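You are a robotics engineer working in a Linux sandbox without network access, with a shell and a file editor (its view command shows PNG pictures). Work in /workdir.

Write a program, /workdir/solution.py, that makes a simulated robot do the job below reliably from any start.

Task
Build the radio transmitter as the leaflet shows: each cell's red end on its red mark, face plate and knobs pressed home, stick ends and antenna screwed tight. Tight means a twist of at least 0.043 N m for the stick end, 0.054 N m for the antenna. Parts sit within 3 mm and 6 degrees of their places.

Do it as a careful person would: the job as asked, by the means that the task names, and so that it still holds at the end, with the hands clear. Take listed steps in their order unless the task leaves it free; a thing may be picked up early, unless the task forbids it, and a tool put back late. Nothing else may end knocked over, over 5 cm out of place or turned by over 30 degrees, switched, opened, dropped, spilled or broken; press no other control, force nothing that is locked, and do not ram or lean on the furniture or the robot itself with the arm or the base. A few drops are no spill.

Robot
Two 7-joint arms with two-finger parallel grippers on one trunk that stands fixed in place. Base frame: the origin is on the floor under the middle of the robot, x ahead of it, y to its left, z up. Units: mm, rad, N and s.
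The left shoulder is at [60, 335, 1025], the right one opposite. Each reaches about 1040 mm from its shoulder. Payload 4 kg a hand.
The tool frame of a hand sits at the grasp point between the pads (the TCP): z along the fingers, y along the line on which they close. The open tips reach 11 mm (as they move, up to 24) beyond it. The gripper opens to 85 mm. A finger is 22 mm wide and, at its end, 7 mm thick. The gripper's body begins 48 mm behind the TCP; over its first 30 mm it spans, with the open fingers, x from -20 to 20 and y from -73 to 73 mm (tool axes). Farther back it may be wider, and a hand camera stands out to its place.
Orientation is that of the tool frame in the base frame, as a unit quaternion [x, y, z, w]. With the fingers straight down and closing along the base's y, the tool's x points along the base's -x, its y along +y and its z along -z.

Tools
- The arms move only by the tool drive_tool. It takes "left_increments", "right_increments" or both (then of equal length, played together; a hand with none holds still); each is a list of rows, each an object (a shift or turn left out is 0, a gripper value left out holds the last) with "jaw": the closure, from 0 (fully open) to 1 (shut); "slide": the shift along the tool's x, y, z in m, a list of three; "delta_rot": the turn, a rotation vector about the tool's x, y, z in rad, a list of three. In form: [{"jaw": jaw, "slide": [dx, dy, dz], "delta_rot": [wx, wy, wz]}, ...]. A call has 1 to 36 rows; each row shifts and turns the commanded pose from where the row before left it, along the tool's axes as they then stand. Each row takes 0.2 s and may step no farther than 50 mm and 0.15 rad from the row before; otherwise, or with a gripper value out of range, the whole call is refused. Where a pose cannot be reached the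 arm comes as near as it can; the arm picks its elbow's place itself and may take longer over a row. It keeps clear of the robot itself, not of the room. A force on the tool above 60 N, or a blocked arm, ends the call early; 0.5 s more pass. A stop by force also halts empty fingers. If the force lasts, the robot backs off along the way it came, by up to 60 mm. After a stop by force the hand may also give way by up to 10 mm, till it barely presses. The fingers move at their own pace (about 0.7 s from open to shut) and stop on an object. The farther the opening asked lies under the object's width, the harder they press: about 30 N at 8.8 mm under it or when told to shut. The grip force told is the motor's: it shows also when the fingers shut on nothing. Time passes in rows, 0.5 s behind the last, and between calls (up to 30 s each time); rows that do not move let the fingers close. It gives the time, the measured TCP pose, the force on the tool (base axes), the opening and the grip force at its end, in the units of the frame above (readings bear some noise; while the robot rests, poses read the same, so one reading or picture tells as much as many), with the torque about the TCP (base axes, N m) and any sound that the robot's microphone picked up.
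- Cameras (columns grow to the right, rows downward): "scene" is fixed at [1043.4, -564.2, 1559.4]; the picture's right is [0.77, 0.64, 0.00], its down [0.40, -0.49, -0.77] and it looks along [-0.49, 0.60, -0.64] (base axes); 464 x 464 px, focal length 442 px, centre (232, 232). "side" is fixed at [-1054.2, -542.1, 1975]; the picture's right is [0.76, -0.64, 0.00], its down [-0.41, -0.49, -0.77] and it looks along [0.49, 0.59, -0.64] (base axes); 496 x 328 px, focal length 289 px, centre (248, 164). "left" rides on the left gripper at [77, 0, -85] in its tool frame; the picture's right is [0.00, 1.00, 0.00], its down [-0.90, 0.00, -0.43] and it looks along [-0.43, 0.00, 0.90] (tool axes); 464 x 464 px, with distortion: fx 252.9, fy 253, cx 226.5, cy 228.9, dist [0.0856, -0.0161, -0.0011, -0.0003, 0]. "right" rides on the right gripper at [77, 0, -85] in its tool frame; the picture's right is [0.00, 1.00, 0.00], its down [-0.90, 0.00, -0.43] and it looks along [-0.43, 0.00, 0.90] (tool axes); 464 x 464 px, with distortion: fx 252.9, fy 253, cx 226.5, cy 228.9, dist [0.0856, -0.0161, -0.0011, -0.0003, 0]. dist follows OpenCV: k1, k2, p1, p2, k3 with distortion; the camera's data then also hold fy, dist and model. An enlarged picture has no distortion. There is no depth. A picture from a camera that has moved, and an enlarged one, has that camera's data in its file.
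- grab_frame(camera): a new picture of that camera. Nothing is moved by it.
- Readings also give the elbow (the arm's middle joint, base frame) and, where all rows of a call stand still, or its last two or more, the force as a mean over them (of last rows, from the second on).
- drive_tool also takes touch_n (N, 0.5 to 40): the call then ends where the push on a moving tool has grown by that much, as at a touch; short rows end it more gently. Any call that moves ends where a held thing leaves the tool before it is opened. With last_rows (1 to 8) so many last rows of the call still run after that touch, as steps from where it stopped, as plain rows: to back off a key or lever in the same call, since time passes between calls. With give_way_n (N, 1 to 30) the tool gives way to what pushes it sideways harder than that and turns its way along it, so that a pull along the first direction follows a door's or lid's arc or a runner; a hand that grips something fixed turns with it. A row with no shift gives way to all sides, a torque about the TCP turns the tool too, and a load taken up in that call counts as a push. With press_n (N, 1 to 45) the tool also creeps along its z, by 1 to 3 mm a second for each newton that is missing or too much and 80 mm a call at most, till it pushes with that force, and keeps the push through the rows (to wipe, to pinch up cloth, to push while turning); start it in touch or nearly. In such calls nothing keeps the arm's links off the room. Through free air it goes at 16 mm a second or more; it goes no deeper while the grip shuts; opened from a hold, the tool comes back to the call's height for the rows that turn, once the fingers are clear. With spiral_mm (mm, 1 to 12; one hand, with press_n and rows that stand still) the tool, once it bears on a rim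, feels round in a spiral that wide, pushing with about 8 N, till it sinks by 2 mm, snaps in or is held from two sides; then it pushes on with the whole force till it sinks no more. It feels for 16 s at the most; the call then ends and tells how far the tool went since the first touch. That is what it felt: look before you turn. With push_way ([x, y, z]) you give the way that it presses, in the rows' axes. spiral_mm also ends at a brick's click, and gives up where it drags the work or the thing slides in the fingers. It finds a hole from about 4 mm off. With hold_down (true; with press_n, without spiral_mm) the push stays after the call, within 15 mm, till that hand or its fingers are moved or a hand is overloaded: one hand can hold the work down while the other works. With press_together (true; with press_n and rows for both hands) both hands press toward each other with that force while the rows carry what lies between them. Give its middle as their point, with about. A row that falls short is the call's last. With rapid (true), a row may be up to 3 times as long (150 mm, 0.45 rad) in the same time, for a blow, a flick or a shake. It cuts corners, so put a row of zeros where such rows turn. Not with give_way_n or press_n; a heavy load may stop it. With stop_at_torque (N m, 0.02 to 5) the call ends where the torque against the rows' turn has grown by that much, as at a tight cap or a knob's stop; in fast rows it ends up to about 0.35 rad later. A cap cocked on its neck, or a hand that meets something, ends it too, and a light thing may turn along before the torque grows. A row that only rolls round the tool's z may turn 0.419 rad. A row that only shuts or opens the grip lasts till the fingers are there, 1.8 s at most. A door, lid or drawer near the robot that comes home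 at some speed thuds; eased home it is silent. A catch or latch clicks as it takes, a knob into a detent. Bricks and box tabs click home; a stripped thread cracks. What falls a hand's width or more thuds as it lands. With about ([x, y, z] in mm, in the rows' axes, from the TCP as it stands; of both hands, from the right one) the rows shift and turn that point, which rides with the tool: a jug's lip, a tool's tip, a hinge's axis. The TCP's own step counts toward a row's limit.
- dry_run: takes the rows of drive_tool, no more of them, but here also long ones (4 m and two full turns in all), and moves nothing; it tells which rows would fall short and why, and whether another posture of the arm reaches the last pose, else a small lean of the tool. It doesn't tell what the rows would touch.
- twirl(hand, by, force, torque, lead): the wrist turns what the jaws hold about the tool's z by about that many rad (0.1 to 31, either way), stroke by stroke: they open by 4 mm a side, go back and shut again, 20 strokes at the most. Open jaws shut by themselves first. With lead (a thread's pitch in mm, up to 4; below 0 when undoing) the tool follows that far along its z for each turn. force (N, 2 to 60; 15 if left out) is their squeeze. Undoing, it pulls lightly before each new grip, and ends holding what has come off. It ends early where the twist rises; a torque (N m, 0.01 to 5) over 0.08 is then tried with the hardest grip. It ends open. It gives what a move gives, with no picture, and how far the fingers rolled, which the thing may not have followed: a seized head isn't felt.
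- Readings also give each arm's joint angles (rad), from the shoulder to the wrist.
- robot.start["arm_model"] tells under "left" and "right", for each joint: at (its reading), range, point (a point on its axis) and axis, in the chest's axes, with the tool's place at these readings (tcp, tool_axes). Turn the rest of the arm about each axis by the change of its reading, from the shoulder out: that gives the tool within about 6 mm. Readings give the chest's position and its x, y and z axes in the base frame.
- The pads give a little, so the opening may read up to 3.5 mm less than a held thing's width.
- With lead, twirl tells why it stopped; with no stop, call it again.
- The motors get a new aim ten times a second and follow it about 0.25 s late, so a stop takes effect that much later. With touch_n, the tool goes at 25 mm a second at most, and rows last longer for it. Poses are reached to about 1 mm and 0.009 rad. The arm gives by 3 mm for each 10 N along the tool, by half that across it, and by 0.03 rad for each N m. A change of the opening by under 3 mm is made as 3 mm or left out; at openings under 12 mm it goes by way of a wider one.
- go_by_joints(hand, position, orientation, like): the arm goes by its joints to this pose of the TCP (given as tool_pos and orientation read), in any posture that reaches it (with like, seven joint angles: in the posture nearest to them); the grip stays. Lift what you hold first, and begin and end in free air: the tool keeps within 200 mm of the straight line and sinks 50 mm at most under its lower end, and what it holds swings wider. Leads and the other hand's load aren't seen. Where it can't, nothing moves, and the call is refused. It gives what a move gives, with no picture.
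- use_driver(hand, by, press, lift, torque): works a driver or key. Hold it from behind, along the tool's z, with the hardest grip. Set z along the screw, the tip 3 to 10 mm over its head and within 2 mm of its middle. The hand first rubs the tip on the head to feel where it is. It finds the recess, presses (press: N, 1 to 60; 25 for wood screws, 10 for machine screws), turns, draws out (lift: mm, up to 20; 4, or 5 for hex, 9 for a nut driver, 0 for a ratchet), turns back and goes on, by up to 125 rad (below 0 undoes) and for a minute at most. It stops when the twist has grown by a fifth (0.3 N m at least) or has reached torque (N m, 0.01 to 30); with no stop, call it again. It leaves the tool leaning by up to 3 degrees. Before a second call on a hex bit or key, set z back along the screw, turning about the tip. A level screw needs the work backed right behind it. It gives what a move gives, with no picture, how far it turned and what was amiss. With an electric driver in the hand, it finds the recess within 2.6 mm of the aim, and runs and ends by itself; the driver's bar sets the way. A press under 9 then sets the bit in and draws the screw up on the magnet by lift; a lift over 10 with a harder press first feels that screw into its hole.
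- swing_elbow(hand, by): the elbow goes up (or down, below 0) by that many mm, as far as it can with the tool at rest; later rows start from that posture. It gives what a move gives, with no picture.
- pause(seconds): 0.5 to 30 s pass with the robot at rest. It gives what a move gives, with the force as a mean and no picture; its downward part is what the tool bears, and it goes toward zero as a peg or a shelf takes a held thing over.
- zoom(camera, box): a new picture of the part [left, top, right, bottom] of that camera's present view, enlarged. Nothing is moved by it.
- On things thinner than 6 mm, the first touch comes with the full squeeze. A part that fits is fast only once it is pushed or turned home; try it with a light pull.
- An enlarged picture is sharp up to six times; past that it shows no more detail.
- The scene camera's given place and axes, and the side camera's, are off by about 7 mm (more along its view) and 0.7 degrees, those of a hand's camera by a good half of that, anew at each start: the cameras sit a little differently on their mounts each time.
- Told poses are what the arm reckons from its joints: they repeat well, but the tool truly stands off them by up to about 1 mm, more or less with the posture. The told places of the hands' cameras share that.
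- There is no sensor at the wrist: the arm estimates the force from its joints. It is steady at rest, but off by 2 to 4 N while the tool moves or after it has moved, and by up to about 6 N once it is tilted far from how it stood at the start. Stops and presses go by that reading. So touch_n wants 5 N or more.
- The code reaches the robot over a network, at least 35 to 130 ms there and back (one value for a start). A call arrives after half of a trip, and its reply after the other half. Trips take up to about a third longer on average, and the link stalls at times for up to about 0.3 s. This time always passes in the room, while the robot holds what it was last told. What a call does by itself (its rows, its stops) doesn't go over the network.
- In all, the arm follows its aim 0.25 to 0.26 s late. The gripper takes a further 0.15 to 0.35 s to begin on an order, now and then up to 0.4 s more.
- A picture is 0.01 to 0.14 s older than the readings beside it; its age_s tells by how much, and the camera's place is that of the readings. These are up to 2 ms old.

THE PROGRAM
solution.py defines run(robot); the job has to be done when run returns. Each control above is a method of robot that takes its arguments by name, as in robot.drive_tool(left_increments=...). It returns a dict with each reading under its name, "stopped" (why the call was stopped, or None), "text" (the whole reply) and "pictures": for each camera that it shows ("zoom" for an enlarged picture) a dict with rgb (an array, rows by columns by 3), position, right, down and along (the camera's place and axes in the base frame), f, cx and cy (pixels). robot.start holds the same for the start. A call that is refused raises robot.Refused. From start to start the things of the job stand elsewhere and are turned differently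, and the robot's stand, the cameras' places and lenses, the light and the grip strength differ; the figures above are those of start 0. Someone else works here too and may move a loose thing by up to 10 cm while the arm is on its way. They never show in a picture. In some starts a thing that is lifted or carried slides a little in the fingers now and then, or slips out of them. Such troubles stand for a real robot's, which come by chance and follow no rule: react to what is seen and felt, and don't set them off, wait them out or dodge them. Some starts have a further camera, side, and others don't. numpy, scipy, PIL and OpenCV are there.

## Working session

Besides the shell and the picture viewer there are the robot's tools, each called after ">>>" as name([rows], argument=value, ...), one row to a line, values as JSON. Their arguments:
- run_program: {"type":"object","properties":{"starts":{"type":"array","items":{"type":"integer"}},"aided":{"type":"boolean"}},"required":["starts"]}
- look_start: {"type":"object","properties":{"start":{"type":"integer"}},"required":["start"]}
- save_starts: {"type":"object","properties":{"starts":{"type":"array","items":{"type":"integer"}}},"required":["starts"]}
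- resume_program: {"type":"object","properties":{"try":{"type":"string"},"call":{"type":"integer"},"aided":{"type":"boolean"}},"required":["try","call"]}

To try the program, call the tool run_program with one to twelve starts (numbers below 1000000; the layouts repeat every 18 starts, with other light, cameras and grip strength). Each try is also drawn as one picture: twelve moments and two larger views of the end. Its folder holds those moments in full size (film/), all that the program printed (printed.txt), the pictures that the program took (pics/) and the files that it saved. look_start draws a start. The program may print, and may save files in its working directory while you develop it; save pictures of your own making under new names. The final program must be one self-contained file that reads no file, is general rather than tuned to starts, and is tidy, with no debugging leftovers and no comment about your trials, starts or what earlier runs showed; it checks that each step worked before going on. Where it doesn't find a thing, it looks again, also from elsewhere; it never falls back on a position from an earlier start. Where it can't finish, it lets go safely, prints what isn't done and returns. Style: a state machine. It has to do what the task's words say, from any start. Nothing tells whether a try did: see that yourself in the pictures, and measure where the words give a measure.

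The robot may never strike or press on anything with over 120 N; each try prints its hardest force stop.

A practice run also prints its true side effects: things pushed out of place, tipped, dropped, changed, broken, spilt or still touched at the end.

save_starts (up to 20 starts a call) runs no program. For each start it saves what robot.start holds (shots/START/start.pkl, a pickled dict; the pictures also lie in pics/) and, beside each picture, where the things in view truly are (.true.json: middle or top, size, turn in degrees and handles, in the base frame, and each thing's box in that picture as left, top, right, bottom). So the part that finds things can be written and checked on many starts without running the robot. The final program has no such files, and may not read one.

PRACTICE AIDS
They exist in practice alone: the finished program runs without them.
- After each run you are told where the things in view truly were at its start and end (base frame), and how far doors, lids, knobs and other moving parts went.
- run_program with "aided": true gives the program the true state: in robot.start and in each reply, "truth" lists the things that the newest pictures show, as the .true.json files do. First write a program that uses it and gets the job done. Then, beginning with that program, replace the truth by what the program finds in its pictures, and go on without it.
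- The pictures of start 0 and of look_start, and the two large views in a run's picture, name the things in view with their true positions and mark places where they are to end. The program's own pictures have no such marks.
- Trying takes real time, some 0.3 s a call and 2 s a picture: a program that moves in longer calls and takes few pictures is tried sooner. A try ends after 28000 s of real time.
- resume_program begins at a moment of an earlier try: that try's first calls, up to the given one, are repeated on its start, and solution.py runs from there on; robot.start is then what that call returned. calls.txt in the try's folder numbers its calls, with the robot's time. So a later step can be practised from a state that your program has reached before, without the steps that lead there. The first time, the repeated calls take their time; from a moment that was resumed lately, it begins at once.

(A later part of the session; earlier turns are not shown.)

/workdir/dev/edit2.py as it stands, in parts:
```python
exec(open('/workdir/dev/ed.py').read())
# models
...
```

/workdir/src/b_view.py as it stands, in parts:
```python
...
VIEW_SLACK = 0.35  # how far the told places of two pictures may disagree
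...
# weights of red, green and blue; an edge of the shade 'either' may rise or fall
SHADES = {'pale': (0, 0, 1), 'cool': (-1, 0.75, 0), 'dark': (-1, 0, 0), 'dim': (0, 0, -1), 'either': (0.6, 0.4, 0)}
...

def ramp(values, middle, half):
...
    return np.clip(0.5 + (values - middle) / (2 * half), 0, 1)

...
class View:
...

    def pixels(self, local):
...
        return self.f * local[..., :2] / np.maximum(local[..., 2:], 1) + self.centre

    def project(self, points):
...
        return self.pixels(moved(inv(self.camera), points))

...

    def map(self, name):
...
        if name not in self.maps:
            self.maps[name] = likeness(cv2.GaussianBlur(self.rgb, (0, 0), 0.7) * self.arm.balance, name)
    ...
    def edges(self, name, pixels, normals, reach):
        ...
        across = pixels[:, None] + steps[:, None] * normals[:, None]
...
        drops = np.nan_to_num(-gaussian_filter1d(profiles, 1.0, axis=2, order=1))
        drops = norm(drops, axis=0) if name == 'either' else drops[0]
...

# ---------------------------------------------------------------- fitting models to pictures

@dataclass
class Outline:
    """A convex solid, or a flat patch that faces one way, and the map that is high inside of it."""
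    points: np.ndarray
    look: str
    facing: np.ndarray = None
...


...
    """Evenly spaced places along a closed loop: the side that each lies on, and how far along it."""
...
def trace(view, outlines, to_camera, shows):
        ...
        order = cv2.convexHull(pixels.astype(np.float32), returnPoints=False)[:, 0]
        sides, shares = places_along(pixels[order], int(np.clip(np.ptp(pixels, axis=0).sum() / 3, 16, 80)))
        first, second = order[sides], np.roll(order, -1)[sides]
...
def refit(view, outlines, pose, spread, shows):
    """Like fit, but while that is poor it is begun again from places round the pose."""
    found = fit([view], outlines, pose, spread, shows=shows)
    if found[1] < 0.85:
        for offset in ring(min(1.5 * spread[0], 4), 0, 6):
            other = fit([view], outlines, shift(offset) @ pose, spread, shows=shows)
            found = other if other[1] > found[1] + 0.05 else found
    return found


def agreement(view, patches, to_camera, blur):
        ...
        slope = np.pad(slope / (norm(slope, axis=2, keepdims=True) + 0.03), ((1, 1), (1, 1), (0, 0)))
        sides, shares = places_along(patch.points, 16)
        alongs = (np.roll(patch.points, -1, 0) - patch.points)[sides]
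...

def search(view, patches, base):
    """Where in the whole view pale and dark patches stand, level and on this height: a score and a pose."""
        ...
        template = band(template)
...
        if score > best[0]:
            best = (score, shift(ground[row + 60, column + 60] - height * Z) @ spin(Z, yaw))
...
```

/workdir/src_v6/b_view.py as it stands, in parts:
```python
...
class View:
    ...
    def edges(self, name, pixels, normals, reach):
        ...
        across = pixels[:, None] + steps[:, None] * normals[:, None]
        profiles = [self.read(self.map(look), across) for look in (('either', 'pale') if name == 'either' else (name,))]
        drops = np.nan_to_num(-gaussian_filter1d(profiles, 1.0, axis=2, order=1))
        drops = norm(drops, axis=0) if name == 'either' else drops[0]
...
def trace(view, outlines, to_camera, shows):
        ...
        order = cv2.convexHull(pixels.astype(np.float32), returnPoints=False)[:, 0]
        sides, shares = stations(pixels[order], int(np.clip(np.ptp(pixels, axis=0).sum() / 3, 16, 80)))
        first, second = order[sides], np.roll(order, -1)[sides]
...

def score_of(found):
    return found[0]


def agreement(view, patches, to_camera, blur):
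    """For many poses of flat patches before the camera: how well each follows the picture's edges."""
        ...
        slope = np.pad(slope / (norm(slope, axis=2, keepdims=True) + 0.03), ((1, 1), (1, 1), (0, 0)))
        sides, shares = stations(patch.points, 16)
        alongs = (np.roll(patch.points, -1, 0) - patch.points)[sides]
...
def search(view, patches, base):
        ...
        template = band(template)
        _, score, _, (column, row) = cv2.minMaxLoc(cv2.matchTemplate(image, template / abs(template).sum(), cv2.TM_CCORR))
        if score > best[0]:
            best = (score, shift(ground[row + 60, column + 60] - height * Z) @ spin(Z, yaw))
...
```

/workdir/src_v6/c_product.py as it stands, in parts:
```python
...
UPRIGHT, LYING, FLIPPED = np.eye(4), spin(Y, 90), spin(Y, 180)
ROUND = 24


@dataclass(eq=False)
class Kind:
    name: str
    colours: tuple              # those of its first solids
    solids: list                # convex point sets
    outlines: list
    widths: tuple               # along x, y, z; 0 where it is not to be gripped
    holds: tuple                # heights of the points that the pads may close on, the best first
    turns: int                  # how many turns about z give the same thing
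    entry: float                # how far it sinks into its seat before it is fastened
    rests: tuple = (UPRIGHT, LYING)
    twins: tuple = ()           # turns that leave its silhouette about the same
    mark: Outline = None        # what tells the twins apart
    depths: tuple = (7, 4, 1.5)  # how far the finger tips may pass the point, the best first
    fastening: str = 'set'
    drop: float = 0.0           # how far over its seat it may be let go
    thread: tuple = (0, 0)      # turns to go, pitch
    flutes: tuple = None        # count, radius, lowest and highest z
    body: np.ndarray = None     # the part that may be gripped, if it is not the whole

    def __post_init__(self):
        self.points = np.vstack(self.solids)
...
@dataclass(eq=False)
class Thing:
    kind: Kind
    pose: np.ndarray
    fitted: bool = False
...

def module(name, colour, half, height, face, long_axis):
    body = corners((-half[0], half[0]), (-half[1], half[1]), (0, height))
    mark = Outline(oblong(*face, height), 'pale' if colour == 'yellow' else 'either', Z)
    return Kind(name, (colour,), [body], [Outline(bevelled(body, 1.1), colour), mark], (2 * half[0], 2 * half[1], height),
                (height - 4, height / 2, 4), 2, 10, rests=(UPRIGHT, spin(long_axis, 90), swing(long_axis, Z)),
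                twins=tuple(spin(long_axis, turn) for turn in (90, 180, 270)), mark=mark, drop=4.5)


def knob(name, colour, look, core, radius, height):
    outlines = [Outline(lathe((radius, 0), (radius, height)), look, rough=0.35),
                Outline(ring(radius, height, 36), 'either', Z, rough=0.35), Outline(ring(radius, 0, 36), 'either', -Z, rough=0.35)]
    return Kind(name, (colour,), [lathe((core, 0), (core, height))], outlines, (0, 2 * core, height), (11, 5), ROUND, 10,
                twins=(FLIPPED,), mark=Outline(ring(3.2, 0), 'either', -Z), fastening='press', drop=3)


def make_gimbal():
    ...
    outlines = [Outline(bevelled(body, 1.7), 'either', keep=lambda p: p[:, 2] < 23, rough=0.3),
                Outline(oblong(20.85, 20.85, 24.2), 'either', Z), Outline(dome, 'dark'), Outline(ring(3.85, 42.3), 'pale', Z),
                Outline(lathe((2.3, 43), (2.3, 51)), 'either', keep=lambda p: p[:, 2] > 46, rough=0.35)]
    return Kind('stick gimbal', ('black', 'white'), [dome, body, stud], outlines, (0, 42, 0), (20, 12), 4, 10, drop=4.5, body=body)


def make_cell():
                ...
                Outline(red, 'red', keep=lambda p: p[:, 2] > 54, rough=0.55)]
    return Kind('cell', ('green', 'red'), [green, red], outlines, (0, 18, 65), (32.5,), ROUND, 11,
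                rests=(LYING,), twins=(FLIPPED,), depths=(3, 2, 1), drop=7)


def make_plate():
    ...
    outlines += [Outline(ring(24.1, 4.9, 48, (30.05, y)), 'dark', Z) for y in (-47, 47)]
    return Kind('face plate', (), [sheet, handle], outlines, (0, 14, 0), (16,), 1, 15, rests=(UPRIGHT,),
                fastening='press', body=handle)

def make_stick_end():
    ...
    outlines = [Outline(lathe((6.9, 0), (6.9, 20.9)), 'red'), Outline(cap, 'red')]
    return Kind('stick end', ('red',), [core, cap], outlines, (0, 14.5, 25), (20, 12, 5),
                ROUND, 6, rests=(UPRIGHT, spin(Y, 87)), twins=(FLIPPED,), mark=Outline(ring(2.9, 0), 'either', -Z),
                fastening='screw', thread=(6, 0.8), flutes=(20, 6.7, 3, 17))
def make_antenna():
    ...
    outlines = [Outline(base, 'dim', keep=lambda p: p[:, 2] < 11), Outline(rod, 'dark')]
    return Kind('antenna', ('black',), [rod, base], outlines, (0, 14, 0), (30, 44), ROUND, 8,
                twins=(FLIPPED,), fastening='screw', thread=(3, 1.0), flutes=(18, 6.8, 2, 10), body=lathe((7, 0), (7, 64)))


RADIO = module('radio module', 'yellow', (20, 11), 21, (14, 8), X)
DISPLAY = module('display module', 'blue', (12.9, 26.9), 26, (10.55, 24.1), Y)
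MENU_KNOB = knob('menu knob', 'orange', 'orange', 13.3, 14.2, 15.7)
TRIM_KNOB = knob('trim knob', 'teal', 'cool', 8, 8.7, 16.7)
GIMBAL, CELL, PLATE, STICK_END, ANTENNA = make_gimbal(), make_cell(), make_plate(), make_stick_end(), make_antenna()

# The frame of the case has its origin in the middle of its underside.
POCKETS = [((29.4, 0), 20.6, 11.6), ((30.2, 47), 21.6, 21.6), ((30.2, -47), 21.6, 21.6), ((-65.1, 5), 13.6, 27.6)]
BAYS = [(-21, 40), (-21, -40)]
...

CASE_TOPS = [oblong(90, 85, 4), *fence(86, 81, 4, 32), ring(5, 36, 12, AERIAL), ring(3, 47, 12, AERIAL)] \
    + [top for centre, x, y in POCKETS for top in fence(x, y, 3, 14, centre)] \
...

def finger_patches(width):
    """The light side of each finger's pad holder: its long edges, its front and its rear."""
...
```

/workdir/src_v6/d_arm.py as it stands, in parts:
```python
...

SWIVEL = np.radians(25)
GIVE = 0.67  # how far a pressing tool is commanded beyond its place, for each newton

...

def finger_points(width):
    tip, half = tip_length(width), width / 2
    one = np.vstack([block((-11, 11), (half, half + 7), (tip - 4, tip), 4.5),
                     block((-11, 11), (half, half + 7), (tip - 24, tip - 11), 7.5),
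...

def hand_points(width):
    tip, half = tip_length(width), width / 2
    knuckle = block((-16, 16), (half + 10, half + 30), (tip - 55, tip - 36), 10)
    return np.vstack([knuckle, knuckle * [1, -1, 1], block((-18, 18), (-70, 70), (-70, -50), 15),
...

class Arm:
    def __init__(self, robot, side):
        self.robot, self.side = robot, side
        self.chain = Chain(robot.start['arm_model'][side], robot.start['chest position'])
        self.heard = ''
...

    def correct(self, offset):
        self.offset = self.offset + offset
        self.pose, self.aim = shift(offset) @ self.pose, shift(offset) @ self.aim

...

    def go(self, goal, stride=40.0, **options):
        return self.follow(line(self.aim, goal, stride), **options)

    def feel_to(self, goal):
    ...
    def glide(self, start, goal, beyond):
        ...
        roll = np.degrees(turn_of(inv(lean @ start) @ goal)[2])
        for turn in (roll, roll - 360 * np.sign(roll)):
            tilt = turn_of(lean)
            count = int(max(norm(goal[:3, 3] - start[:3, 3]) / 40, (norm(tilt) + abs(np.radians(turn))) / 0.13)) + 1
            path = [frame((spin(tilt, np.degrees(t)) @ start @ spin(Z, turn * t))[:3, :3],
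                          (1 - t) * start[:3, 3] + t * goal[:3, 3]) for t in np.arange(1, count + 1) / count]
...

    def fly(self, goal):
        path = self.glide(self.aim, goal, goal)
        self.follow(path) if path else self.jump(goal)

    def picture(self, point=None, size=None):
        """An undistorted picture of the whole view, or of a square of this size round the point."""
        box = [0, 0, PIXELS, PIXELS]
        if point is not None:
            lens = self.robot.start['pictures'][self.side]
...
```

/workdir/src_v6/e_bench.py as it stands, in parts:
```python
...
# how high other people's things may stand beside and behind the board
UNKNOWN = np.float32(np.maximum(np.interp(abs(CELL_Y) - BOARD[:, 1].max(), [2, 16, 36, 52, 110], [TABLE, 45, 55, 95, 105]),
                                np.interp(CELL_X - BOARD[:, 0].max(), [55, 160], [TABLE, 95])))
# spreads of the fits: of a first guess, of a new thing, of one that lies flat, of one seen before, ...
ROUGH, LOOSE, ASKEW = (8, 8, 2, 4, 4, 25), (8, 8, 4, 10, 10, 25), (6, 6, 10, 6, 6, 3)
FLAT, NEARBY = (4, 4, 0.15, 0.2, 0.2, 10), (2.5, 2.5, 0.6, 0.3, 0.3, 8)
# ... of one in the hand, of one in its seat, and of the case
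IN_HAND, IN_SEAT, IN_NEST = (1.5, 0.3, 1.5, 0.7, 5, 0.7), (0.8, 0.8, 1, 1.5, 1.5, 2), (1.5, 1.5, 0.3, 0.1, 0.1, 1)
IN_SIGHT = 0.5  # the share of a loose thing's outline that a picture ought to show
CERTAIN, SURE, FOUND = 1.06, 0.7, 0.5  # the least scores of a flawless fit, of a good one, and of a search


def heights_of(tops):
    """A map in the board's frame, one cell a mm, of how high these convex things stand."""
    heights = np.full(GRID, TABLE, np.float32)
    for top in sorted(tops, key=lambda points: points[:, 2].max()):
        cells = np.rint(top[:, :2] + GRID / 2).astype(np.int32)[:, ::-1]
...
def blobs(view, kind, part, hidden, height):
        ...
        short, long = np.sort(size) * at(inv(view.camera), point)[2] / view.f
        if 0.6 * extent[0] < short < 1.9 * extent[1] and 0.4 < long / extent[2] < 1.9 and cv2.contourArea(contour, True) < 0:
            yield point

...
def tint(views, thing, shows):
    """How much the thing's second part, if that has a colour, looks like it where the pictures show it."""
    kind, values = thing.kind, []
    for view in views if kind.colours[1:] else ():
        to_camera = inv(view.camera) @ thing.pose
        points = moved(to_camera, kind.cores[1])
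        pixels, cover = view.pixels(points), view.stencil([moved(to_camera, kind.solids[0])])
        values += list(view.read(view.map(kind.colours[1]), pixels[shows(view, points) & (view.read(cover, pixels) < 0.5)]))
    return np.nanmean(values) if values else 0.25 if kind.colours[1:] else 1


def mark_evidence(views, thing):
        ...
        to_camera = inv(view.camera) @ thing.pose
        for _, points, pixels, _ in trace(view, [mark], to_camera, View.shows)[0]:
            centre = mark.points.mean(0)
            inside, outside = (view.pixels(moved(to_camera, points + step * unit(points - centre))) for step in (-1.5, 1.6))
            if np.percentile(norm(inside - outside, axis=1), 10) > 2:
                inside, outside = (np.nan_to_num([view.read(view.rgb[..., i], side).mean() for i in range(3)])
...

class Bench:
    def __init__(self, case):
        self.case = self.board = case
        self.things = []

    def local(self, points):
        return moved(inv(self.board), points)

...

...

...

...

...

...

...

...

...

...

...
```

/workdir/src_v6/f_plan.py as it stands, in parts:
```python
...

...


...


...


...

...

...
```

```bash
cd /workdir; cat > src/a_base.py <<'E'
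"""Builds the radio transmitter with a two-armed robot.

The hand cameras are first calibrated on the fingers and on the case. Then, for each step of the
leaflet, the part is found by fitting its outline to pictures, taken (by way of a stop on the board
if it has to be turned over), located again in the fingers, set in by feel, pressed or screwed home,
and checked. The class Job at the end is the state machine that does this.

Lengths are in mm. A pose is a 4x4 matrix. The frame of a part has its origin in the middle of the
face that is lowest once it is fitted (a cell: its minus end), with z pointing into the part.
"""
from dataclasses import dataclass
from enum import Enum, auto
from functools import cache
from itertools import product

import cv2
import numpy as np
from numpy.linalg import inv, norm
from scipy.ndimage import gaussian_filter1d, map_coordinates
from scipy.spatial import ConvexHull
from scipy.spatial.transform import Rotation

X, Y, Z = np.eye(3)


class Setback(Exception):
    """A step did not go as planned and has to be taken up again."""


# ---------------------------------------------------------------- geometry

def frame(rotation, position):
    pose = np.eye(4)
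    pose[:3, :3], pose[:3, 3] = rotation, position
    return pose


def shift(*offset):
    return frame(np.eye(3), np.ravel(offset))


def spin(axis, degrees):
    return frame(cv2.Rodrigues(np.radians(degrees) * np.asarray(axis, float))[0], 0)


def nudge(vector):
    """The pose of a shift (mm) followed by a rotation vector (degrees)."""
    return frame(spin(vector[3:], 1)[:3, :3], vector[:3])


def about(point, motion):
    """The motion, made about this point in place of the origin."""
    return shift(point) @ motion @ shift(-np.asarray(point, float))


def moved(pose, points):
    """Where these points of a frame are, for one pose of it or many."""
    return points @ np.swapaxes(pose[..., :3, :3], -1, -2) + pose[..., None, :3, 3]


def at(pose, point):
    """Where this one point of a frame is, for one pose of it or many."""
    return pose[..., :3, :3] @ np.asarray(point, float) + pose[..., :3, 3]


def unit(vector):
    return vector / np.maximum(norm(vector, axis=-1, keepdims=True), 1e-9)


def turn_of(pose):
    """The pose's rotation vector (rad)."""
    return Rotation.from_matrix(pose[:3, :3]).as_rotvec()


def angle_between(a, b):
    """The angle between directions (degrees)."""
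    return np.degrees(np.arccos(np.clip((unit(a) * unit(b)).sum(-1), -1, 1)))


def swing(a, b):
    """The shortest rotation that takes the direction a to b."""
    axis = np.cross(a, b)
    return spin(unit(axis if norm(axis) > 1e-6 else np.cross(a, [0.6, 0.8, 0.01])), angle_between(a, b))


def blend(a, b, share):
    """The pose at this share of the way from a to b."""
    step = inv(a) @ b
    return a @ nudge(share * np.r_[step[:3, 3], np.degrees(turn_of(step))])


def line(a, b, stride=40.0, turn=0.13):
    """Poses from a (left out) to b, at most a stride and a turn (rad) apart."""
    step = inv(a) @ b
    count = int(np.ceil(max(norm(step[:3, 3]) / stride, norm(turn_of(step)) / turn, 1)))
    return [blend(a, b, (i + 1) / count) for i in range(count)]


def wrapped(angle):
    return (angle + np.pi) % (2 * np.pi) - np.pi


def corners(x, y, z):
    """The points with every combination of these coordinates."""
    return np.array(list(product(x, y, z)), float)


def block(x, y, z, spacing):
    """Points on the skin of a box that is given by its three ranges."""
    points = corners(*(np.linspace(low, high, int(np.ceil(abs(high - low) / spacing)) + 1) for low, high in (x, y, z)))
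    return points[np.isclose(points[:, :, None], [x, y, z]).any((1, 2))]


def filling(solid, inset):
    """Points, about 3 mm apart, that lie at least so deep inside a convex solid."""
    faces = ConvexHull(solid).equations
    points = corners(*(np.linspace(low + inset, high - inset, int((high - low) / 3) + 1)
                       for low, high in zip(solid.min(0), solid.max(0))))
    return points[(points @ faces[:, :3].T + faces[:, 3]).max(1) < 0.1 - inset]


def oblong(half_x, half_y, z, centre=(0, 0)):
    """The corners of a level oblong."""
    return np.c_[centre + np.array([[1, 1], [-1, 1], [-1, -1], [1, -1]]) * [half_x, half_y], np.full(4, z)]


def ring(radius, z, count=24, centre=(0, 0)):
    """Points on a level circle."""
    angles = np.arange(count) * 2 * np.pi / count
    return np.c_[centre[0] + radius * np.cos(angles), centre[1] + radius * np.sin(angles), np.full(count, z)]


def lathe(*profile):
    """Points on a round solid that is given by pairs of radius and height."""
    return np.vstack([ring(radius, z, 36) for radius, z in profile])


E
grep -n "lathe(.*centre" src/*.py
python - <<'E'
exec(open('/workdir/dev/ed.py').read())
sub('b','''WOOD = np.array([1.265, 1.0, 0.72])
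''','''WOOD = np.array([1.265, 1.0, 0.72])  # the colour that the pictures of the board are balanced to
''')
sub('b','''def ramp(values, middle, half):
''','''def ramp(values, middle, half):
    """Rises from 0 to 1 within so much to either side of the middle."""
''')
sub('b','''    def pixels(self, local):
''','''    def pixels(self, local):
        """The pixels of points in the camera's frame."""
''')
sub('b','''    def project(self, points):
''','''    def project(self, points):
        """The pixels of points in the base frame."""
''')
sub('b','''    def map(self, name):
''','''    def map(self, name):
        """The likeness of each pixel to this shade or colour."""
''')
sub('b','''        profiles = [self.read(self.map(look), across) for look in (('either', 'pale') if name == 'either' else (name,))]
''','''        looks = ('either', 'pale') if name == 'either' else (name,)
        profiles = [self.read(self.map(look), across) for look in looks]
''')
sub('b','''    facing: np.ndarray = None
    keep: object = lambda points: np.ones(len(points), bool)
    rough: float = 0.2


def stations(loop, count):''','''    facing: np.ndarray = None
    keep: object = lambda points: np.ones(len(points), bool)  # which of its points make an edge
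    rough: float = 0.2                                        # how far the true edge may stray from it


def places_along(loop, count):''')
sub('b',"sides, shares = stations(pixels[order]","sides, shares = places_along(pixels[order]")
sub('b',"sides, shares = stations(patch.points","sides, shares = places_along(patch.points")
sub('b','''        _, score, _, (column, row) = cv2.minMaxLoc(cv2.matchTemplate(image, template / abs(template).sum(), cv2.TM_CCORR))
''','''        scores = cv2.matchTemplate(image, template / abs(template).sum(), cv2.TM_CCORR)
        _, score, _, (column, row) = cv2.minMaxLoc(scores)
''')
sub('b','''def score_of(found):
    return found[0]


''','')
sub('b','''def search(view, patches, base):''','''def search(view, patches, base):''')
E
grep -n "score_of\|found\[1\]" src/*.py | cut -c1-170
```

```text
src/b_view.py:226:    if found[1] < 0.85:
src/b_view.py:229:            found = other if other[1] > found[1] + 0.05 else found
src/e_bench.py:190:        return max([free] + [rated(flat, FLAT, 0.15) for flat in flats if flat is not None], key=score_of)
src/e_bench.py:209:            for pose, _ in sorted(fits, key=lambda found: -found[1]):
src/e_bench.py:215:            return max((self.refine(views, kind, pose, floor) for pose in poses), key=score_of)
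src/e_bench.py:224:            best = max(best, best_of(shifted), key=score_of)
src/e_bench.py:227:            best = max(best, best_of(ranked(tilted, spots)), key=score_of)
src/e_bench.py:229:            best = max(best, best_of(ranked(attitudes(kind), patches[-1:])), key=score_of)
src/e_bench.py:231:            best = max(best, best_of(tilts(best[1], 10)), key=score_of)
src/g_crew.py:146:            score, pose = max((search(view, FRAMES, height) for height in range(704, 801, 8)), key=score_of)
src/h_job.py:138:                          key=score_of)
src/h_job.py:143:                              key=lambda found: found[1])
src/h_job.py:236:            pose, support = max((pose, support + 0.15), *others, key=lambda found: found[1])
```

```bash
cd /workdir; python - <<'E'
exec(open('/workdir/dev/ed.py').read())
sub('a','from itertools import product\n','from itertools import product\nfrom operator import itemgetter\n')
sub('b','''# ---------------------------------------------------------------- fitting models to pictures

''','''# ---------------------------------------------------------------- fitting models to pictures

score_of, support_of = itemgetter(0), itemgetter(1)  # of what a search gives, and of what a fit gives


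''')
sub('b','''    found = fit([view], outlines, pose, spread, shows=shows)
    if found[1] < 0.85:
        for offset in ring(min(1.5 * spread[0], 4), 0, 6):
            other = fit([view], outlines, shift(offset) @ pose, spread, shows=shows)
            found = other if other[1] > found[1] + 0.05 else found
    return found
''','''    best = fit([view], outlines, pose, spread, shows=shows)
    if support_of(best) < 0.85:
        for offset in ring(min(1.5 * spread[0], 4), 0, 6):
            other = fit([view], outlines, shift(offset) @ pose, spread, shows=shows)
            if support_of(other) > support_of(best) + 0.05:
                best = other
    return best
''')
# ---- product
sub('c','''ROUND = 24
''','''ROUND = 24  # the count of turns that stands for a round thing
''')
sub('c','''class Kind:
    name: str
    colours: tuple              # those of its first solids
    solids: list                # convex point sets
    outlines: list
    widths: tuple               # along x, y, z; 0 where it is not to be gripped
    holds: tuple                # heights of the points that the pads may close on, the best first
    turns: int                  # how many turns about z give the same thing
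    entry: float                # how far it sinks into its seat before it is fastened
    rests: tuple = (UPRIGHT, LYING)
    twins: tuple = ()           # turns that leave its silhouette about the same
    mark: Outline = None        # what tells the twins apart
    depths: tuple = (7, 4, 1.5)  # how far the finger tips may pass the point, the best first
    fastening: str = 'set'
    drop: float = 0.0           # how far over its seat it may be let go
    thread: tuple = (0, 0)      # turns to go, pitch
    flutes: tuple = None        # count, radius, lowest and highest z
    body: np.ndarray = None     # the part that may be gripped, if it is not the whole
''','''class Kind:
    """A kind of part: how it looks, how it may be held, and how it is fitted."""
    name: str
    colours: tuple                   # those of its first solids
    solids: list                     # convex point sets
    outlines: list
    widths: tuple                    # along x, y, z; 0 where it is not to be gripped
    holds: tuple                     # heights of the points that the pads may close on, the best first
    turns: int                       # how many turns about z give the same thing
    entry: float                     # how far it sinks into its seat before it is fastened
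    rests: tuple = (UPRIGHT, LYING)  # the ways in which it rests on a level top
    twins: tuple = ()                # turns that leave its silhouette about the same
    mark: Outline = None             # what tells the twins apart
    depths: tuple = (7, 4, 1.5)      # how far the finger tips may pass the point, the best first
    fastening: str = 'set'           # or 'press', or 'screw'
    drop: float = 0.0                # how far over its seat it may be let go
    thread: tuple = (0, 0)           # turns to go, pitch
    flutes: tuple = None             # count, radius, lowest and highest z
    body: np.ndarray = None          # the part that may be gripped, if it is not the whole
''')
sub('c','''class Thing:
''','''class Thing:
    """A part, where it was last seen or left."""
''')
sub('c','''    return Kind(name, (colour,), [body], [Outline(bevelled(body, 1.1), colour), mark], (2 * half[0], 2 * half[1], height),
                (height - 4, height / 2, 4), 2, 10, rests=(UPRIGHT, spin(long_axis, 90), swing(long_axis, Z)),
''','''    return Kind(name, (colour,), [body], [Outline(bevelled(body, 1.1), colour), mark],
                widths=(2 * half[0], 2 * half[1], height), holds=(height - 4, height / 2, 4), turns=2, entry=10,
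                rests=(UPRIGHT, spin(long_axis, 90), swing(long_axis, Z)),
''')
sub('c','''                Outline(ring(radius, height, 36), 'either', Z, rough=0.35), Outline(ring(radius, 0, 36), 'either', -Z, rough=0.35)]
    return Kind(name, (colour,), [lathe((core, 0), (core, height))], outlines, (0, 2 * core, height), (11, 5), ROUND, 10,
''','''                Outline(ring(radius, height, 36), 'either', Z, rough=0.35),
                Outline(ring(radius, 0, 36), 'either', -Z, rough=0.35)]
    return Kind(name, (colour,), [lathe((core, 0), (core, height))], outlines,
                widths=(0, 2 * core, height), holds=(11, 5), turns=ROUND, entry=10,
''')
sub('c','''                Outline(oblong(20.85, 20.85, 24.2), 'either', Z), Outline(dome, 'dark'), Outline(ring(3.85, 42.3), 'pale', Z),
''','''                Outline(oblong(20.85, 20.85, 24.2), 'either', Z),
                Outline(dome, 'dark'),
                Outline(ring(3.85, 42.3), 'pale', Z),
''')
sub('c','''[dome, body, stud], outlines, (0, 42, 0), (20, 12), 4, 10, drop=4.5, body=body)''','''[dome, body, stud], outlines,
                widths=(0, 42, 0), holds=(20, 12), turns=4, entry=10, drop=4.5, body=body)''')
sub('c','''[green, red], outlines, (0, 18, 65), (32.5,), ROUND, 11,
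''','''[green, red], outlines,
                widths=(0, 18, 65), holds=(32.5,), turns=ROUND, entry=11,
''')
sub('c','''outlines, (0, 14, 0), (16,), 1, 15, rests=(UPRIGHT,),
                fastening='press', body=handle)''','''outlines,
                widths=(0, 14, 0), holds=(16,), turns=1, entry=15, rests=(UPRIGHT,), fastening='press', body=handle)''')
sub('c','''outlines, (0, 14.5, 25), (20, 12, 5),
                ROUND, 6, rests=(UPRIGHT, spin(Y, 87)),''','''outlines,
                widths=(0, 14.5, 25), holds=(20, 12, 5), turns=ROUND, entry=6,
                rests=(UPRIGHT, spin(Y, 87)),''')
sub('c','''outlines, (0, 14, 0), (30, 44), ROUND, 8,
                twins=(FLIPPED,), fastening='screw',''','''outlines,
                widths=(0, 14, 0), holds=(30, 44), turns=ROUND, entry=8, twins=(FLIPPED,),
                fastening='screw',''')
sub('c','''RADIO = module('radio module', 'yellow', (20, 11), 21, (14, 8), X)
DISPLAY = module('display module', 'blue', (12.9, 26.9), 26, (10.55, 24.1), Y)
MENU_KNOB = knob('menu knob', 'orange', 'orange', 13.3, 14.2, 15.7)
TRIM_KNOB = knob('trim knob', 'teal', 'cool', 8, 8.7, 16.7)
''','''RADIO = make_module('radio module', 'yellow', half=(20, 11), height=21, face=(14, 8), long_axis=X)
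DISPLAY = make_module('display module', 'blue', half=(12.9, 26.9), height=26, face=(10.55, 24.1), long_axis=Y)
MENU_KNOB = make_knob('menu knob', 'orange', look='orange', core=13.3, radius=14.2, height=15.7)
TRIM_KNOB = make_knob('trim knob', 'teal', look='cool', core=8, radius=8.7, height=16.7)
''')
sub('c','def module(','def make_module(')
sub('c','def knob(','def make_knob(')
sub('c','''# The frame of the case has its origin in the middle of its underside.
''','''# The frame of the case has its origin in the middle of its underside. It has pockets (centre and
# half sizes) for the radio module, the gimbals and the display module, bays for the cells, posts
# for the knobs, and a stud for the antenna.
''')
sub('c','''CASE_TOPS = [''','''# The tops of all that stands up from the case, and from the board with its nest and its racks.
CASE_TOPS = [''')
# move the finger patches to the calibration code
s=open('/workdir/src/c_product.py').read(); i=s.index('def finger_patches'); fp=s[i:]; open('/workdir/src/c_product.py','w').write(s[:i])
sub('g','def finger_sights(fingers, mount):\n','# ---------------------------------------------------------------- calibration\n\n'+fp+'def finger_sights(fingers, mount):\n    """Sights of the fingers; mount is a function from the parameters to the camera\'s place on the hand."""\n')
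# ---- arm
sub('d','''SWIVEL = np.radians(25)
''','''SWIVEL = np.radians(25)  # how far the arms hold their elbows outward
''')
sub('d','''def finger_points(width):
''','''def finger_points(width):
    """Points on both fingers at this opening, in the tool's frame."""
''')
sub('d','''def hand_points(width):
''','''def hand_points(width):
    """Points on the knuckles, the gripper's body, the camera and the wrist."""
''')
sub('d','''class Arm:
''','''class Arm:
    """One arm with its hand and camera; pose is where the tool is, aim where it is commanded to be."""

''')
sub('d','''    def correct(self, offset):
''','''    def correct(self, offset):
        """Adds this offset to all positions that the arm tells."""
''')
sub('d','''    def go(self, goal, stride=40.0, **options):
''','''    def go(self, goal, stride=40.0, **options):
        """Goes straight to the goal; tells whether a touch ended that."""
''')
sub('d','''    def fly(self, goal):
        path = self.glide(self.aim, goal, goal)
        self.follow(path) if path else self.jump(goal)
''','''    def fly(self, goal):
        """Goes through free air to the goal; by the joints if the wrist can't get there in a straight line."""
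        path = self.glide(self.aim, goal, goal)
        if path:
            self.follow(path)
        else:
            self.jump(goal)
''')
sub('d','''        for turn in (roll, roll - 360 * np.sign(roll)):
            tilt = turn_of(lean)
            count = int(max(norm(goal[:3, 3] - start[:3, 3]) / 40, (norm(tilt) + abs(np.radians(turn))) / 0.13)) + 1
''','''        tilt, distance = turn_of(lean), norm(goal[:3, 3] - start[:3, 3])
        for turn in (roll, roll - 360 * np.sign(roll)):
            count = int(max(distance / 40, (norm(tilt) + abs(np.radians(turn))) / 0.13)) + 1
''')
# ---- bench
sub('e','''UNKNOWN = np.float32(np.maximum(np.interp(abs(CELL_Y) - BOARD[:, 1].max(), [2, 16, 36, 52, 110], [TABLE, 45, 55, 95, 105]),
                                np.interp(CELL_X - BOARD[:, 0].max(), [55, 160], [TABLE, 95])))
# spreads of the fits: of a first guess, of a new thing, of one that lies flat, of one seen before, ...
ROUGH, LOOSE, ASKEW = (8, 8, 2, 4, 4, 25), (8, 8, 4, 10, 10, 25), (6, 6, 10, 6, 6, 3)
FLAT, NEARBY = (4, 4, 0.15, 0.2, 0.2, 10), (2.5, 2.5, 0.6, 0.3, 0.3, 8)
# ... of one in the hand, of one in its seat, and of the case
IN_HAND, IN_SEAT, IN_NEST = (1.5, 0.3, 1.5, 0.7, 5, 0.7), (0.8, 0.8, 1, 1.5, 1.5, 2), (1.5, 1.5, 0.3, 0.1, 0.1, 1)
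IN_SIGHT''','''UNKNOWN = np.float32(np.maximum(
    np.interp(abs(CELL_Y) - BOARD[:, 1].max(), [2, 16, 36, 52, 110], [TABLE, 45, 55, 95, 105]),
    np.interp(CELL_X - BOARD[:, 0].max(), [55, 160], [TABLE, 95])))

# How far a fit may shift and turn (degrees) ...
ROUGH = (8, 8, 2, 4, 4, 25)             # a first guess
LOOSE = (8, 8, 4, 10, 10, 25)           # a thing that may lean
ASKEW = (6, 6, 10, 6, 6, 3)             # the plate where a search has found it
FLAT = (4, 4, 0.15, 0.2, 0.2, 10)       # a thing that lies flat
NEARBY = (2.5, 2.5, 0.6, 0.3, 0.3, 8)   # a thing that has just been examined
IN_HAND = (1.5, 0.3, 1.5, 0.7, 5, 0.7)  # a held thing, along the tool's axes
IN_SEAT = (0.8, 0.8, 1, 1.5, 1.5, 2)    # a fitted thing
IN_NEST = (1.5, 1.5, 0.3, 0.1, 0.1, 1)  # the case

IN_SIGHT''')
sub('e','''        if 0.6 * extent[0] < short < 1.9 * extent[1] and 0.4 < long / extent[2] < 1.9 and cv2.contourArea(contour, True) < 0:
''','''        outer = cv2.contourArea(contour, True) < 0
        if outer and 0.6 * extent[0] < short < 1.9 * extent[1] and 0.4 < long / extent[2] < 1.9:
''')
sub('e','''    kind, values = thing.kind, []
    for view in views if kind.colours[1:] else ():
''','''    kind, values = thing.kind, []
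    if len(kind.colours) < 2:
        return 1
    for view in views:
''')
sub('e','''        values += list(view.read(view.map(kind.colours[1]), pixels[shows(view, points) & (view.read(cover, pixels) < 0.5)]))
    return np.nanmean(values) if values else 0.25 if kind.colours[1:] else 1
''','''        shown = shows(view, points) & (view.read(cover, pixels) < 0.5)
        values += list(view.read(view.map(kind.colours[1]), pixels[shown]))
    return np.nanmean(values) if values else 0.25
''')
sub('e','''        for _, points, pixels, _ in trace(view, [mark], to_camera, View.shows)[0]:
            centre = mark.points.mean(0)
            inside, outside = (view.pixels(moved(to_camera, points + step * unit(points - centre))) for step in (-1.5, 1.6))
''','''        for _, points, _, _ in trace(view, [mark], to_camera, View.shows)[0]:
            outward = unit(points - mark.points.mean(0))
            inside, outside = (view.pixels(moved(to_camera, points + step * outward)) for step in (-1.5, 1.6))
''')
sub('e','''class Bench:
''','''class Bench:
    """What is known of the board, the case and the parts."""

''')
sub('e','''    def local(self, points):
''','''    def local(self, points):
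        """These points in the board's frame."""
''')
sub('e','''    def heights(self, things):
''','''    def heights(self, things):
        """The heights of the board, the case and these things."""
''')
sub('e','''    def level(self, floor, point):
''','''    def level(self, floor, point):
        """The z of the floor under the point."""
''')
sub('e','''        return -self.clearance(heights, np.array([shift(offset) @ pose for offset in (0 * Z, *ring(2.5, 0, 6))]), kind.core).max()
''','''        poses = np.array([shift(offset) @ pose for offset in (0 * Z, *ring(2.5, 0, 6))])
        return -self.clearance(heights, poses, kind.core).max()
''')
sub('e','''        return any(other.fitted and other.kind is thing.kind and norm(np.cross(other.middle - thing.middle, rays), axis=1).max() < 9
                   for other in self.things)
''','''        return any(norm(np.cross(other.middle - thing.middle, rays), axis=1).max() < 9
                   for other in self.things if other.fitted and other.kind is thing.kind)
''')
sub('e','''            doubt = 0.1 * np.clip(sunk, 0, 3) + 0.6 * max(0.5 - tint(views, thing, shows), 0) + 0.4 * self.echoes(views, thing)
''','''            doubt = 0.1 * np.clip(sunk, 0, 3) + 0.6 * max(0.5 - tint(views, thing, shows), 0) \\
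                + 0.4 * self.echoes(views, thing)
''')
sub('e','''        def ranked(turns, spots):
            starts = (pose for turn, (part, spot) in product(turns, spots) for pose in self.rested(kind, turn, part, eye, spot, floor))
            fits, distinct = (fit(views[:2], kind.outlines, pose, ROUGH, (5, 3, 1.5), least=IN_SIGHT) for pose in starts), []
            for pose, _ in sorted(fits, key=lambda found: -found[1]):
                if not any((np.abs(deviation(Thing(kind, pose), other)) < [2.5, 2.5, 15]).all() for other in distinct):
''','''        def ranked(turns, spots):
            """The best few poses that rough fits come to, from these turns at these spots."""
            fits = [fit(views[:2], kind.outlines, start, ROUGH, (5, 3, 1.5), least=IN_SIGHT)
                    for turn, (part, spot) in product(turns, spots)
                    for start in self.rested(kind, turn, part, eye, spot, floor)]
            distinct = []
            for pose, _ in sorted(fits, key=support_of, reverse=True):
                if not any((np.abs(deviation(Thing(kind, pose), other)) < [2.5, 2.5, 15]).all() for other in distinct):
''')
sub('e','''            shifted = [shift(offset) @ pose for radius in (4, 10) for offset in ring(radius, 0, 6) for pose in (poses[0], best[1].pose)]
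''','''            shifted = [shift(offset) @ pose for radius in (4, 10) for offset in ring(radius, 0, 6)
                       for pose in (poses[0], best[1].pose)]
''')
sub('e','''        ways = [self.refine(views, kind, thing.pose @ about(kind.middle, twin), floor) for twin in (UPRIGHT, *kind.twins)]
''','''        ways = [self.refine(views, kind, thing.pose @ about(kind.middle, twin), floor)
                for twin in (UPRIGHT, *kind.twins)]
''')
sub('e','''        points = []
        for part, colour in enumerate(kind.colours[:1 + thorough]):
            known = [thing for thing in self.things if not thorough or colour in thing.kind.colours
                     or not (thing.fitted or thing.kind is PLATE)]
            solids = [solid for thing in known for solid in thing.solids] + [moved(self.case, CASE[0].points)] * (not thorough)
            hidden = np.maximum(view.hand(), view.stencil([moved(inv(view.camera), solid) for solid in solids], 1))
            points = [*blobs(view, kind, part, hidden, self.board[2, 3] + (30 if 'black' in kind.colours else 8)), *points]
''','''        points, height = [], self.board[2, 3] + (30 if 'black' in kind.colours else 8)
        for part, colour in enumerate(kind.colours if thorough else kind.colours[:1]):
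            known = [thing for thing in self.things if not thorough or colour in thing.kind.colours
                     or not (thing.fitted or thing.kind is PLATE)]
            solids = [solid for thing in known for solid in thing.solids]
            if not thorough:
                solids.append(moved(self.case, CASE[0].points))
            hidden = np.maximum(view.hand(), view.stencil([moved(inv(view.camera), solid) for solid in solids], 1))
            points = [*blobs(view, kind, part, hidden, height), *points]
''')
# ---- plan
sub('f','''LEANS = np.arange(-13, 15) * 90 / 7
GOOD_ENOUGH, DETOUR = 5.0, 3.0
WIDE_GAP, NARROW_GAP, RELEASE_GAP, LEAST_GAP = 5.0, 2.5, 2.0, 1.2
''','''LEANS = np.arange(-13, 15) * 90 / 7  # of the fingers about their closing line
GOOD_ENOUGH, DETOUR = 5.0, 3.0  # the cost under which a direct move is taken at once, and that of a stop on the way
WIDE_GAP, NARROW_GAP, RELEASE_GAP, LEAST_GAP = 5.0, 2.5, 2.0, 1.2  # between each open finger and a thing
''')
sub('f','''    spans = [np.linspace(a, b, int((b - a) / 9) + 2) if spread else [(a + b) / 2] for a, b, spread in zip(low, high, free)]
''','''    spans = [np.linspace(a, b, int((b - a) / 9) + 2) if spread else [(a + b) / 2]
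             for a, b, spread in zip(low, high, free)]
''')
sub('f','''    return [(point, depth, norm(point - kind.middle) / 25 + (4 - depth) / 3) for point, depth in product(product(*spans), depths)]
''','''    return [(point, depth, norm(point - kind.middle) / 25 + (4 - depth) / 3)
            for point, depth in product(product(*spans), depths)]
''')
sub('f','''        for sign, lean, (point, depth, poor) in product(signs, leans, (daring_holds if daring else usual_holds)(kind, axis)):
            tool = shift(point) @ spin(axis, lean) @ frame(np.c_[np.cross(sign * axis, ahead), sign * axis, ahead], 0) \\
                @ shift(0, 0, depth - tip_length(width))
''','''        holds = daring_holds(kind, axis) if daring else usual_holds(kind, axis)
        for sign, lean, (point, depth, poor) in product(signs, leans, holds):
            square = frame(np.c_[np.cross(sign * axis, ahead), sign * axis, ahead], 0)
            tool = shift(point) @ spin(axis, lean) @ square @ shift(0, 0, depth - tip_length(width))
''')
sub('f','''            slant = float(tool[2, 0] * tool[2, 2])
            ways = (1, -1) if daring or (endwise and kind.turns == ROUND) \\
                else (np.sign(slant),) * (kind.turns == ROUND and abs(slant) > 0.35)
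            found.append((tool, width, poor))
            found += [(tool @ shift(way * (8 if daring else 3.5 + 0.65 * depth), 0, 0), width, 0.3 + 0.85 * poor + daring) for way in ways]
''','''            found.append((tool, width, poor))
            slant, aside = float(tool[2, 0] * tool[2, 2]), 8 if daring else 3.5 + 0.65 * depth
            if daring or (endwise and kind.turns == ROUND):
                sides = (1, -1)
            else:
                sides = (np.sign(slant),) if kind.turns == ROUND and abs(slant) > 0.35 else ()
            found += [(tool @ shift(side * aside, 0, 0), width, 0.3 + 0.85 * poor + daring) for side in sides]
''')
sub('f','''    def fingers(self, heights, tools, width, gap):
''','''    def fingers(self, heights, tools, width, gap):
        """For each tool pose, how far the fingers stay over the heights, shut and open."""
''')
sub('f','''        room = self.fingers(self.roomy, tools, width, gap) + rise
        hand, risk = (self.bench.clearance(heights, tools, hand_points(width + 2 * gap)) for heights in (self.coarse, UNKNOWN))
        sight = unit(tip_length(width) * Z - self.arms[0].mount[:3, 3]) @ tools[:, 2, :3].T
        costs[:, use] += 0.2 * rise + np.clip((2.5 - room) / 3, 0, 0.8) + np.clip((20 - hand) / 20, 0, 1) \\
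            + 2 * (hand + rise < 4) + np.maximum(10 - risk, 0) / 6 \\
            + 1.2 * (1 + sight) + (angle_between(tools[:, :3, 2], -Z) / 50) ** 2 + 5 * abs(tools[:, 2, 1])
''','''        room = self.fingers(self.roomy, tools, width, gap) + rise
        hand, risk = (self.bench.clearance(heights, tools, hand_points(width + 2 * gap))
                      for heights in (self.coarse, UNKNOWN))
        sight = unit(tip_length(width) * Z - self.arms[0].mount[:3, 3]) @ tools[:, 2, :3].T
        cramped = 0.2 * rise + np.clip((2.5 - room) / 3, 0, 0.8) + np.clip((20 - hand) / 20, 0, 1) \\
            + 2 * (hand + rise < 4) + np.maximum(10 - risk, 0) / 6
        oblique = 1.2 * (1 + sight) + (angle_between(tools[:, :3, 2], -Z) / 50) ** 2 + 5 * abs(tools[:, 2, 1])
        costs[:, use] += cramped + oblique
''')
sub('f','''        worth = np.where(room > min(kind.size / 2, 25) + 10, np.minimum(room, 40) - 0.03 * abs(CELL_Y) - 0.08 * CELL_X, -np.inf)
        rests = [*kind.rests[:2], *[FLIPPED] * (kind.turns == ROUND and kind.mark is not None),
                 *[frame(self.thing.pose[:3, :3], 0)] * self.daring]
''','''        worth = np.minimum(room, 40) - 0.03 * abs(CELL_Y) - 0.08 * CELL_X
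        worth[room <= min(kind.size / 2, 25) + 10] = -np.inf
        rests = list(kind.rests[:2])
        if kind.turns == ROUND and kind.mark:
            rests.append(FLIPPED)
        if self.daring:
            rests.append(frame(self.thing.pose[:3, :3], 0))
''')
sub('f','''        for _ in range(0 if kind is PLATE else 6):
''','''        for _ in range(6):
''')
sub('f','''        kind, stations = self.kind, []
''','''        kind, stations = self.kind, []
        if kind is PLATE:
            return stations
''')
sub('f','''                    if self.bench.clearance(self.roomy, self.bench.board @ shift(spot - foot) @ turn, kind.points) > -1:
                        stations.append(self.bench.board @ shift(spot - foot) @ turn)
''','''                    pose = self.bench.board @ shift(spot - foot) @ turn
                    if self.bench.clearance(self.roomy, pose, kind.points) > -1:
                        stations.append(pose)
''')
sub('f','''            likeness = np.einsum('...ij,ij', tools[..., :3, :3], failure[:3, :3]) - 3
            costs += 2.5 * np.exp(6 * likeness - ''','''            turned = 3 - np.einsum('...ij,ij', tools[..., :3, :3], failure[:3, :3])
            costs += 2.5 * np.exp(-6 * turned - ''')
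sub('f','''    def cheapest(self, start, targets, onward, gap):
''','''    def cheapest(self, start, targets, onward, gap):
        """The cheapest move from the options at the start to those at a target, given the cost onward from each."""
''')
sub('f','''        stations = [pose for pose in self.stations() if np.isfinite(costs).any() and norm(pose[:2, 3] - point[:2]) > distance]
        onward = [DETOUR + abs(pose[2, 2] - self.thing.pose[2, 2]) + 2 * (0.1 < abs(pose[2, 2]) < 0.99) for pose in stations]
''','''        stations = self.stations() if np.isfinite(costs).any() else []
        stations = [pose for pose in stations if norm(pose[:2, 3] - point[:2]) > distance]
        onward = [DETOUR + abs(pose[2, 2] - self.thing.pose[2, 2]) + 2 * (0.1 < abs(pose[2, 2]) < 0.99)
                  for pose in stations]
''')
sub('f','''    neighbours = sorted((other for other in bench.things if not other.fitted and other is not thing and distance(other) < 135), key=distance)
    for other in neighbours:
''','''    neighbours = [other for other in bench.things if not other.fitted and other is not thing and distance(other) < 135]
    for other in sorted(neighbours, key=distance):
''')
sub('f','''def next_move(arms, bench, thing, seat, failures):
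''','''def next_move(arms, bench, thing, seat, failures):
    """The first of the possible moves that can be made."""
''')
# ---- crew
sub('g','''OPEN = 85.0
LADEN_HEIGHT, EMPTY_HEIGHT, JUMP_HEIGHT = 60, 100, 190
FACING_DOWN = spin(Y, -25) @ spin(Z, 180) @ FLIPPED
''','''OPEN = 85.0
LADEN_HEIGHT, EMPTY_HEIGHT, JUMP_HEIGHT = 60, 100, 190  # over the board, at which a hand travels
FACING_DOWN = spin(Y, -25) @ spin(Z, 180) @ FLIPPED  # the tool's turn at which its camera looks straight down
''')
sub('g','''    def over(self, heights, pose, points):
''','''    def over(self, heights, pose, points):
        """The pose, raised till these points that ride with it are over the heights."""
''')
sub('g','''        opening = [width] * bool(abs(width - arm.width) > 1.5)
''','''        opening = [width] if abs(width - arm.width) > 1.5 else []
''')
sub('g','''    def withdraw(self):
''','''    def withdraw(self):
        """Takes the busy hand to its place of rest."""
''')
sub('g','''            costs = arm.strain(tools) + 0.3 * abs(arm.chain.posture(tools)[0][:, 4:] - arm.joints[4:]).sum(1) \\
                + np.where(self.bench.clearance(roof, tools, points) < 0, np.inf, 0) + (arm is not self.busy) + 5 * blocked
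''','''            wrist_way = abs(arm.chain.posture(tools)[0][:, 4:] - arm.joints[4:]).sum(1)
            costs = arm.strain(tools) + 0.3 * wrist_way + (arm is not self.busy) + 5 * blocked
            costs[self.bench.clearance(roof, tools, points) < 0] = np.inf
''')
sub('g','''    def find_case(self, arm):
''','''    def find_case(self, arm):
        """The case's rough pose, looked for from one place after another."""
''')
sub('g','''    def case_views(self, arm):
''','''    def case_views(self, arm):
        """Pictures of the case from several sides."""
''')
sub('g','''            self.travel(arm, goal) if self.bench else arm.fly(goal)
''','''            if self.bench:
                self.travel(arm, goal)
            else:
                arm.fly(goal)
''')
sub('g','''    x, support = align(finger_sights(fingers, lambda x: nudge(x) @ guess), [3, 3, 3, 0.4, 0.4, 0.4], (1.5, 1.2, 1, 0.7, 0.5))
''','''    sights = finger_sights(fingers, lambda x: nudge(x) @ guess)
    x, support = align(sights, spread=[3, 3, 3, 0.4, 0.4, 0.4], reaches=(1.5, 1.2, 1, 0.7, 0.5))
''')
sub('g','''    sights = [(view, CASE, lambda x, tool=view.tool: inv(tool @ mount(x)) @ case(x), View.shows) for view in views]
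    x, support = align(finger_sights(fingers, mount) + sights, [0.03] * 3 + [1, 1, 1, 5, 5, 5, 2], (4, 3, 3, 2, 1.5, 1, 0.7))
''','''    sights = finger_sights(fingers, mount)
    sights += [(view, CASE, lambda x, tool=view.tool: inv(tool @ mount(x)) @ case(x), View.shows) for view in views]
    x, support = align(sights, spread=[0.03, 0.03, 0.03, 1, 1, 1, 5, 5, 5, 2], reaches=(4, 3, 3, 2, 1.5, 1, 0.7))
''')
E
cat bench/same/v6.txt
```

```text
diverged at 200: drive_tool vs zoom
029_start108 200
```

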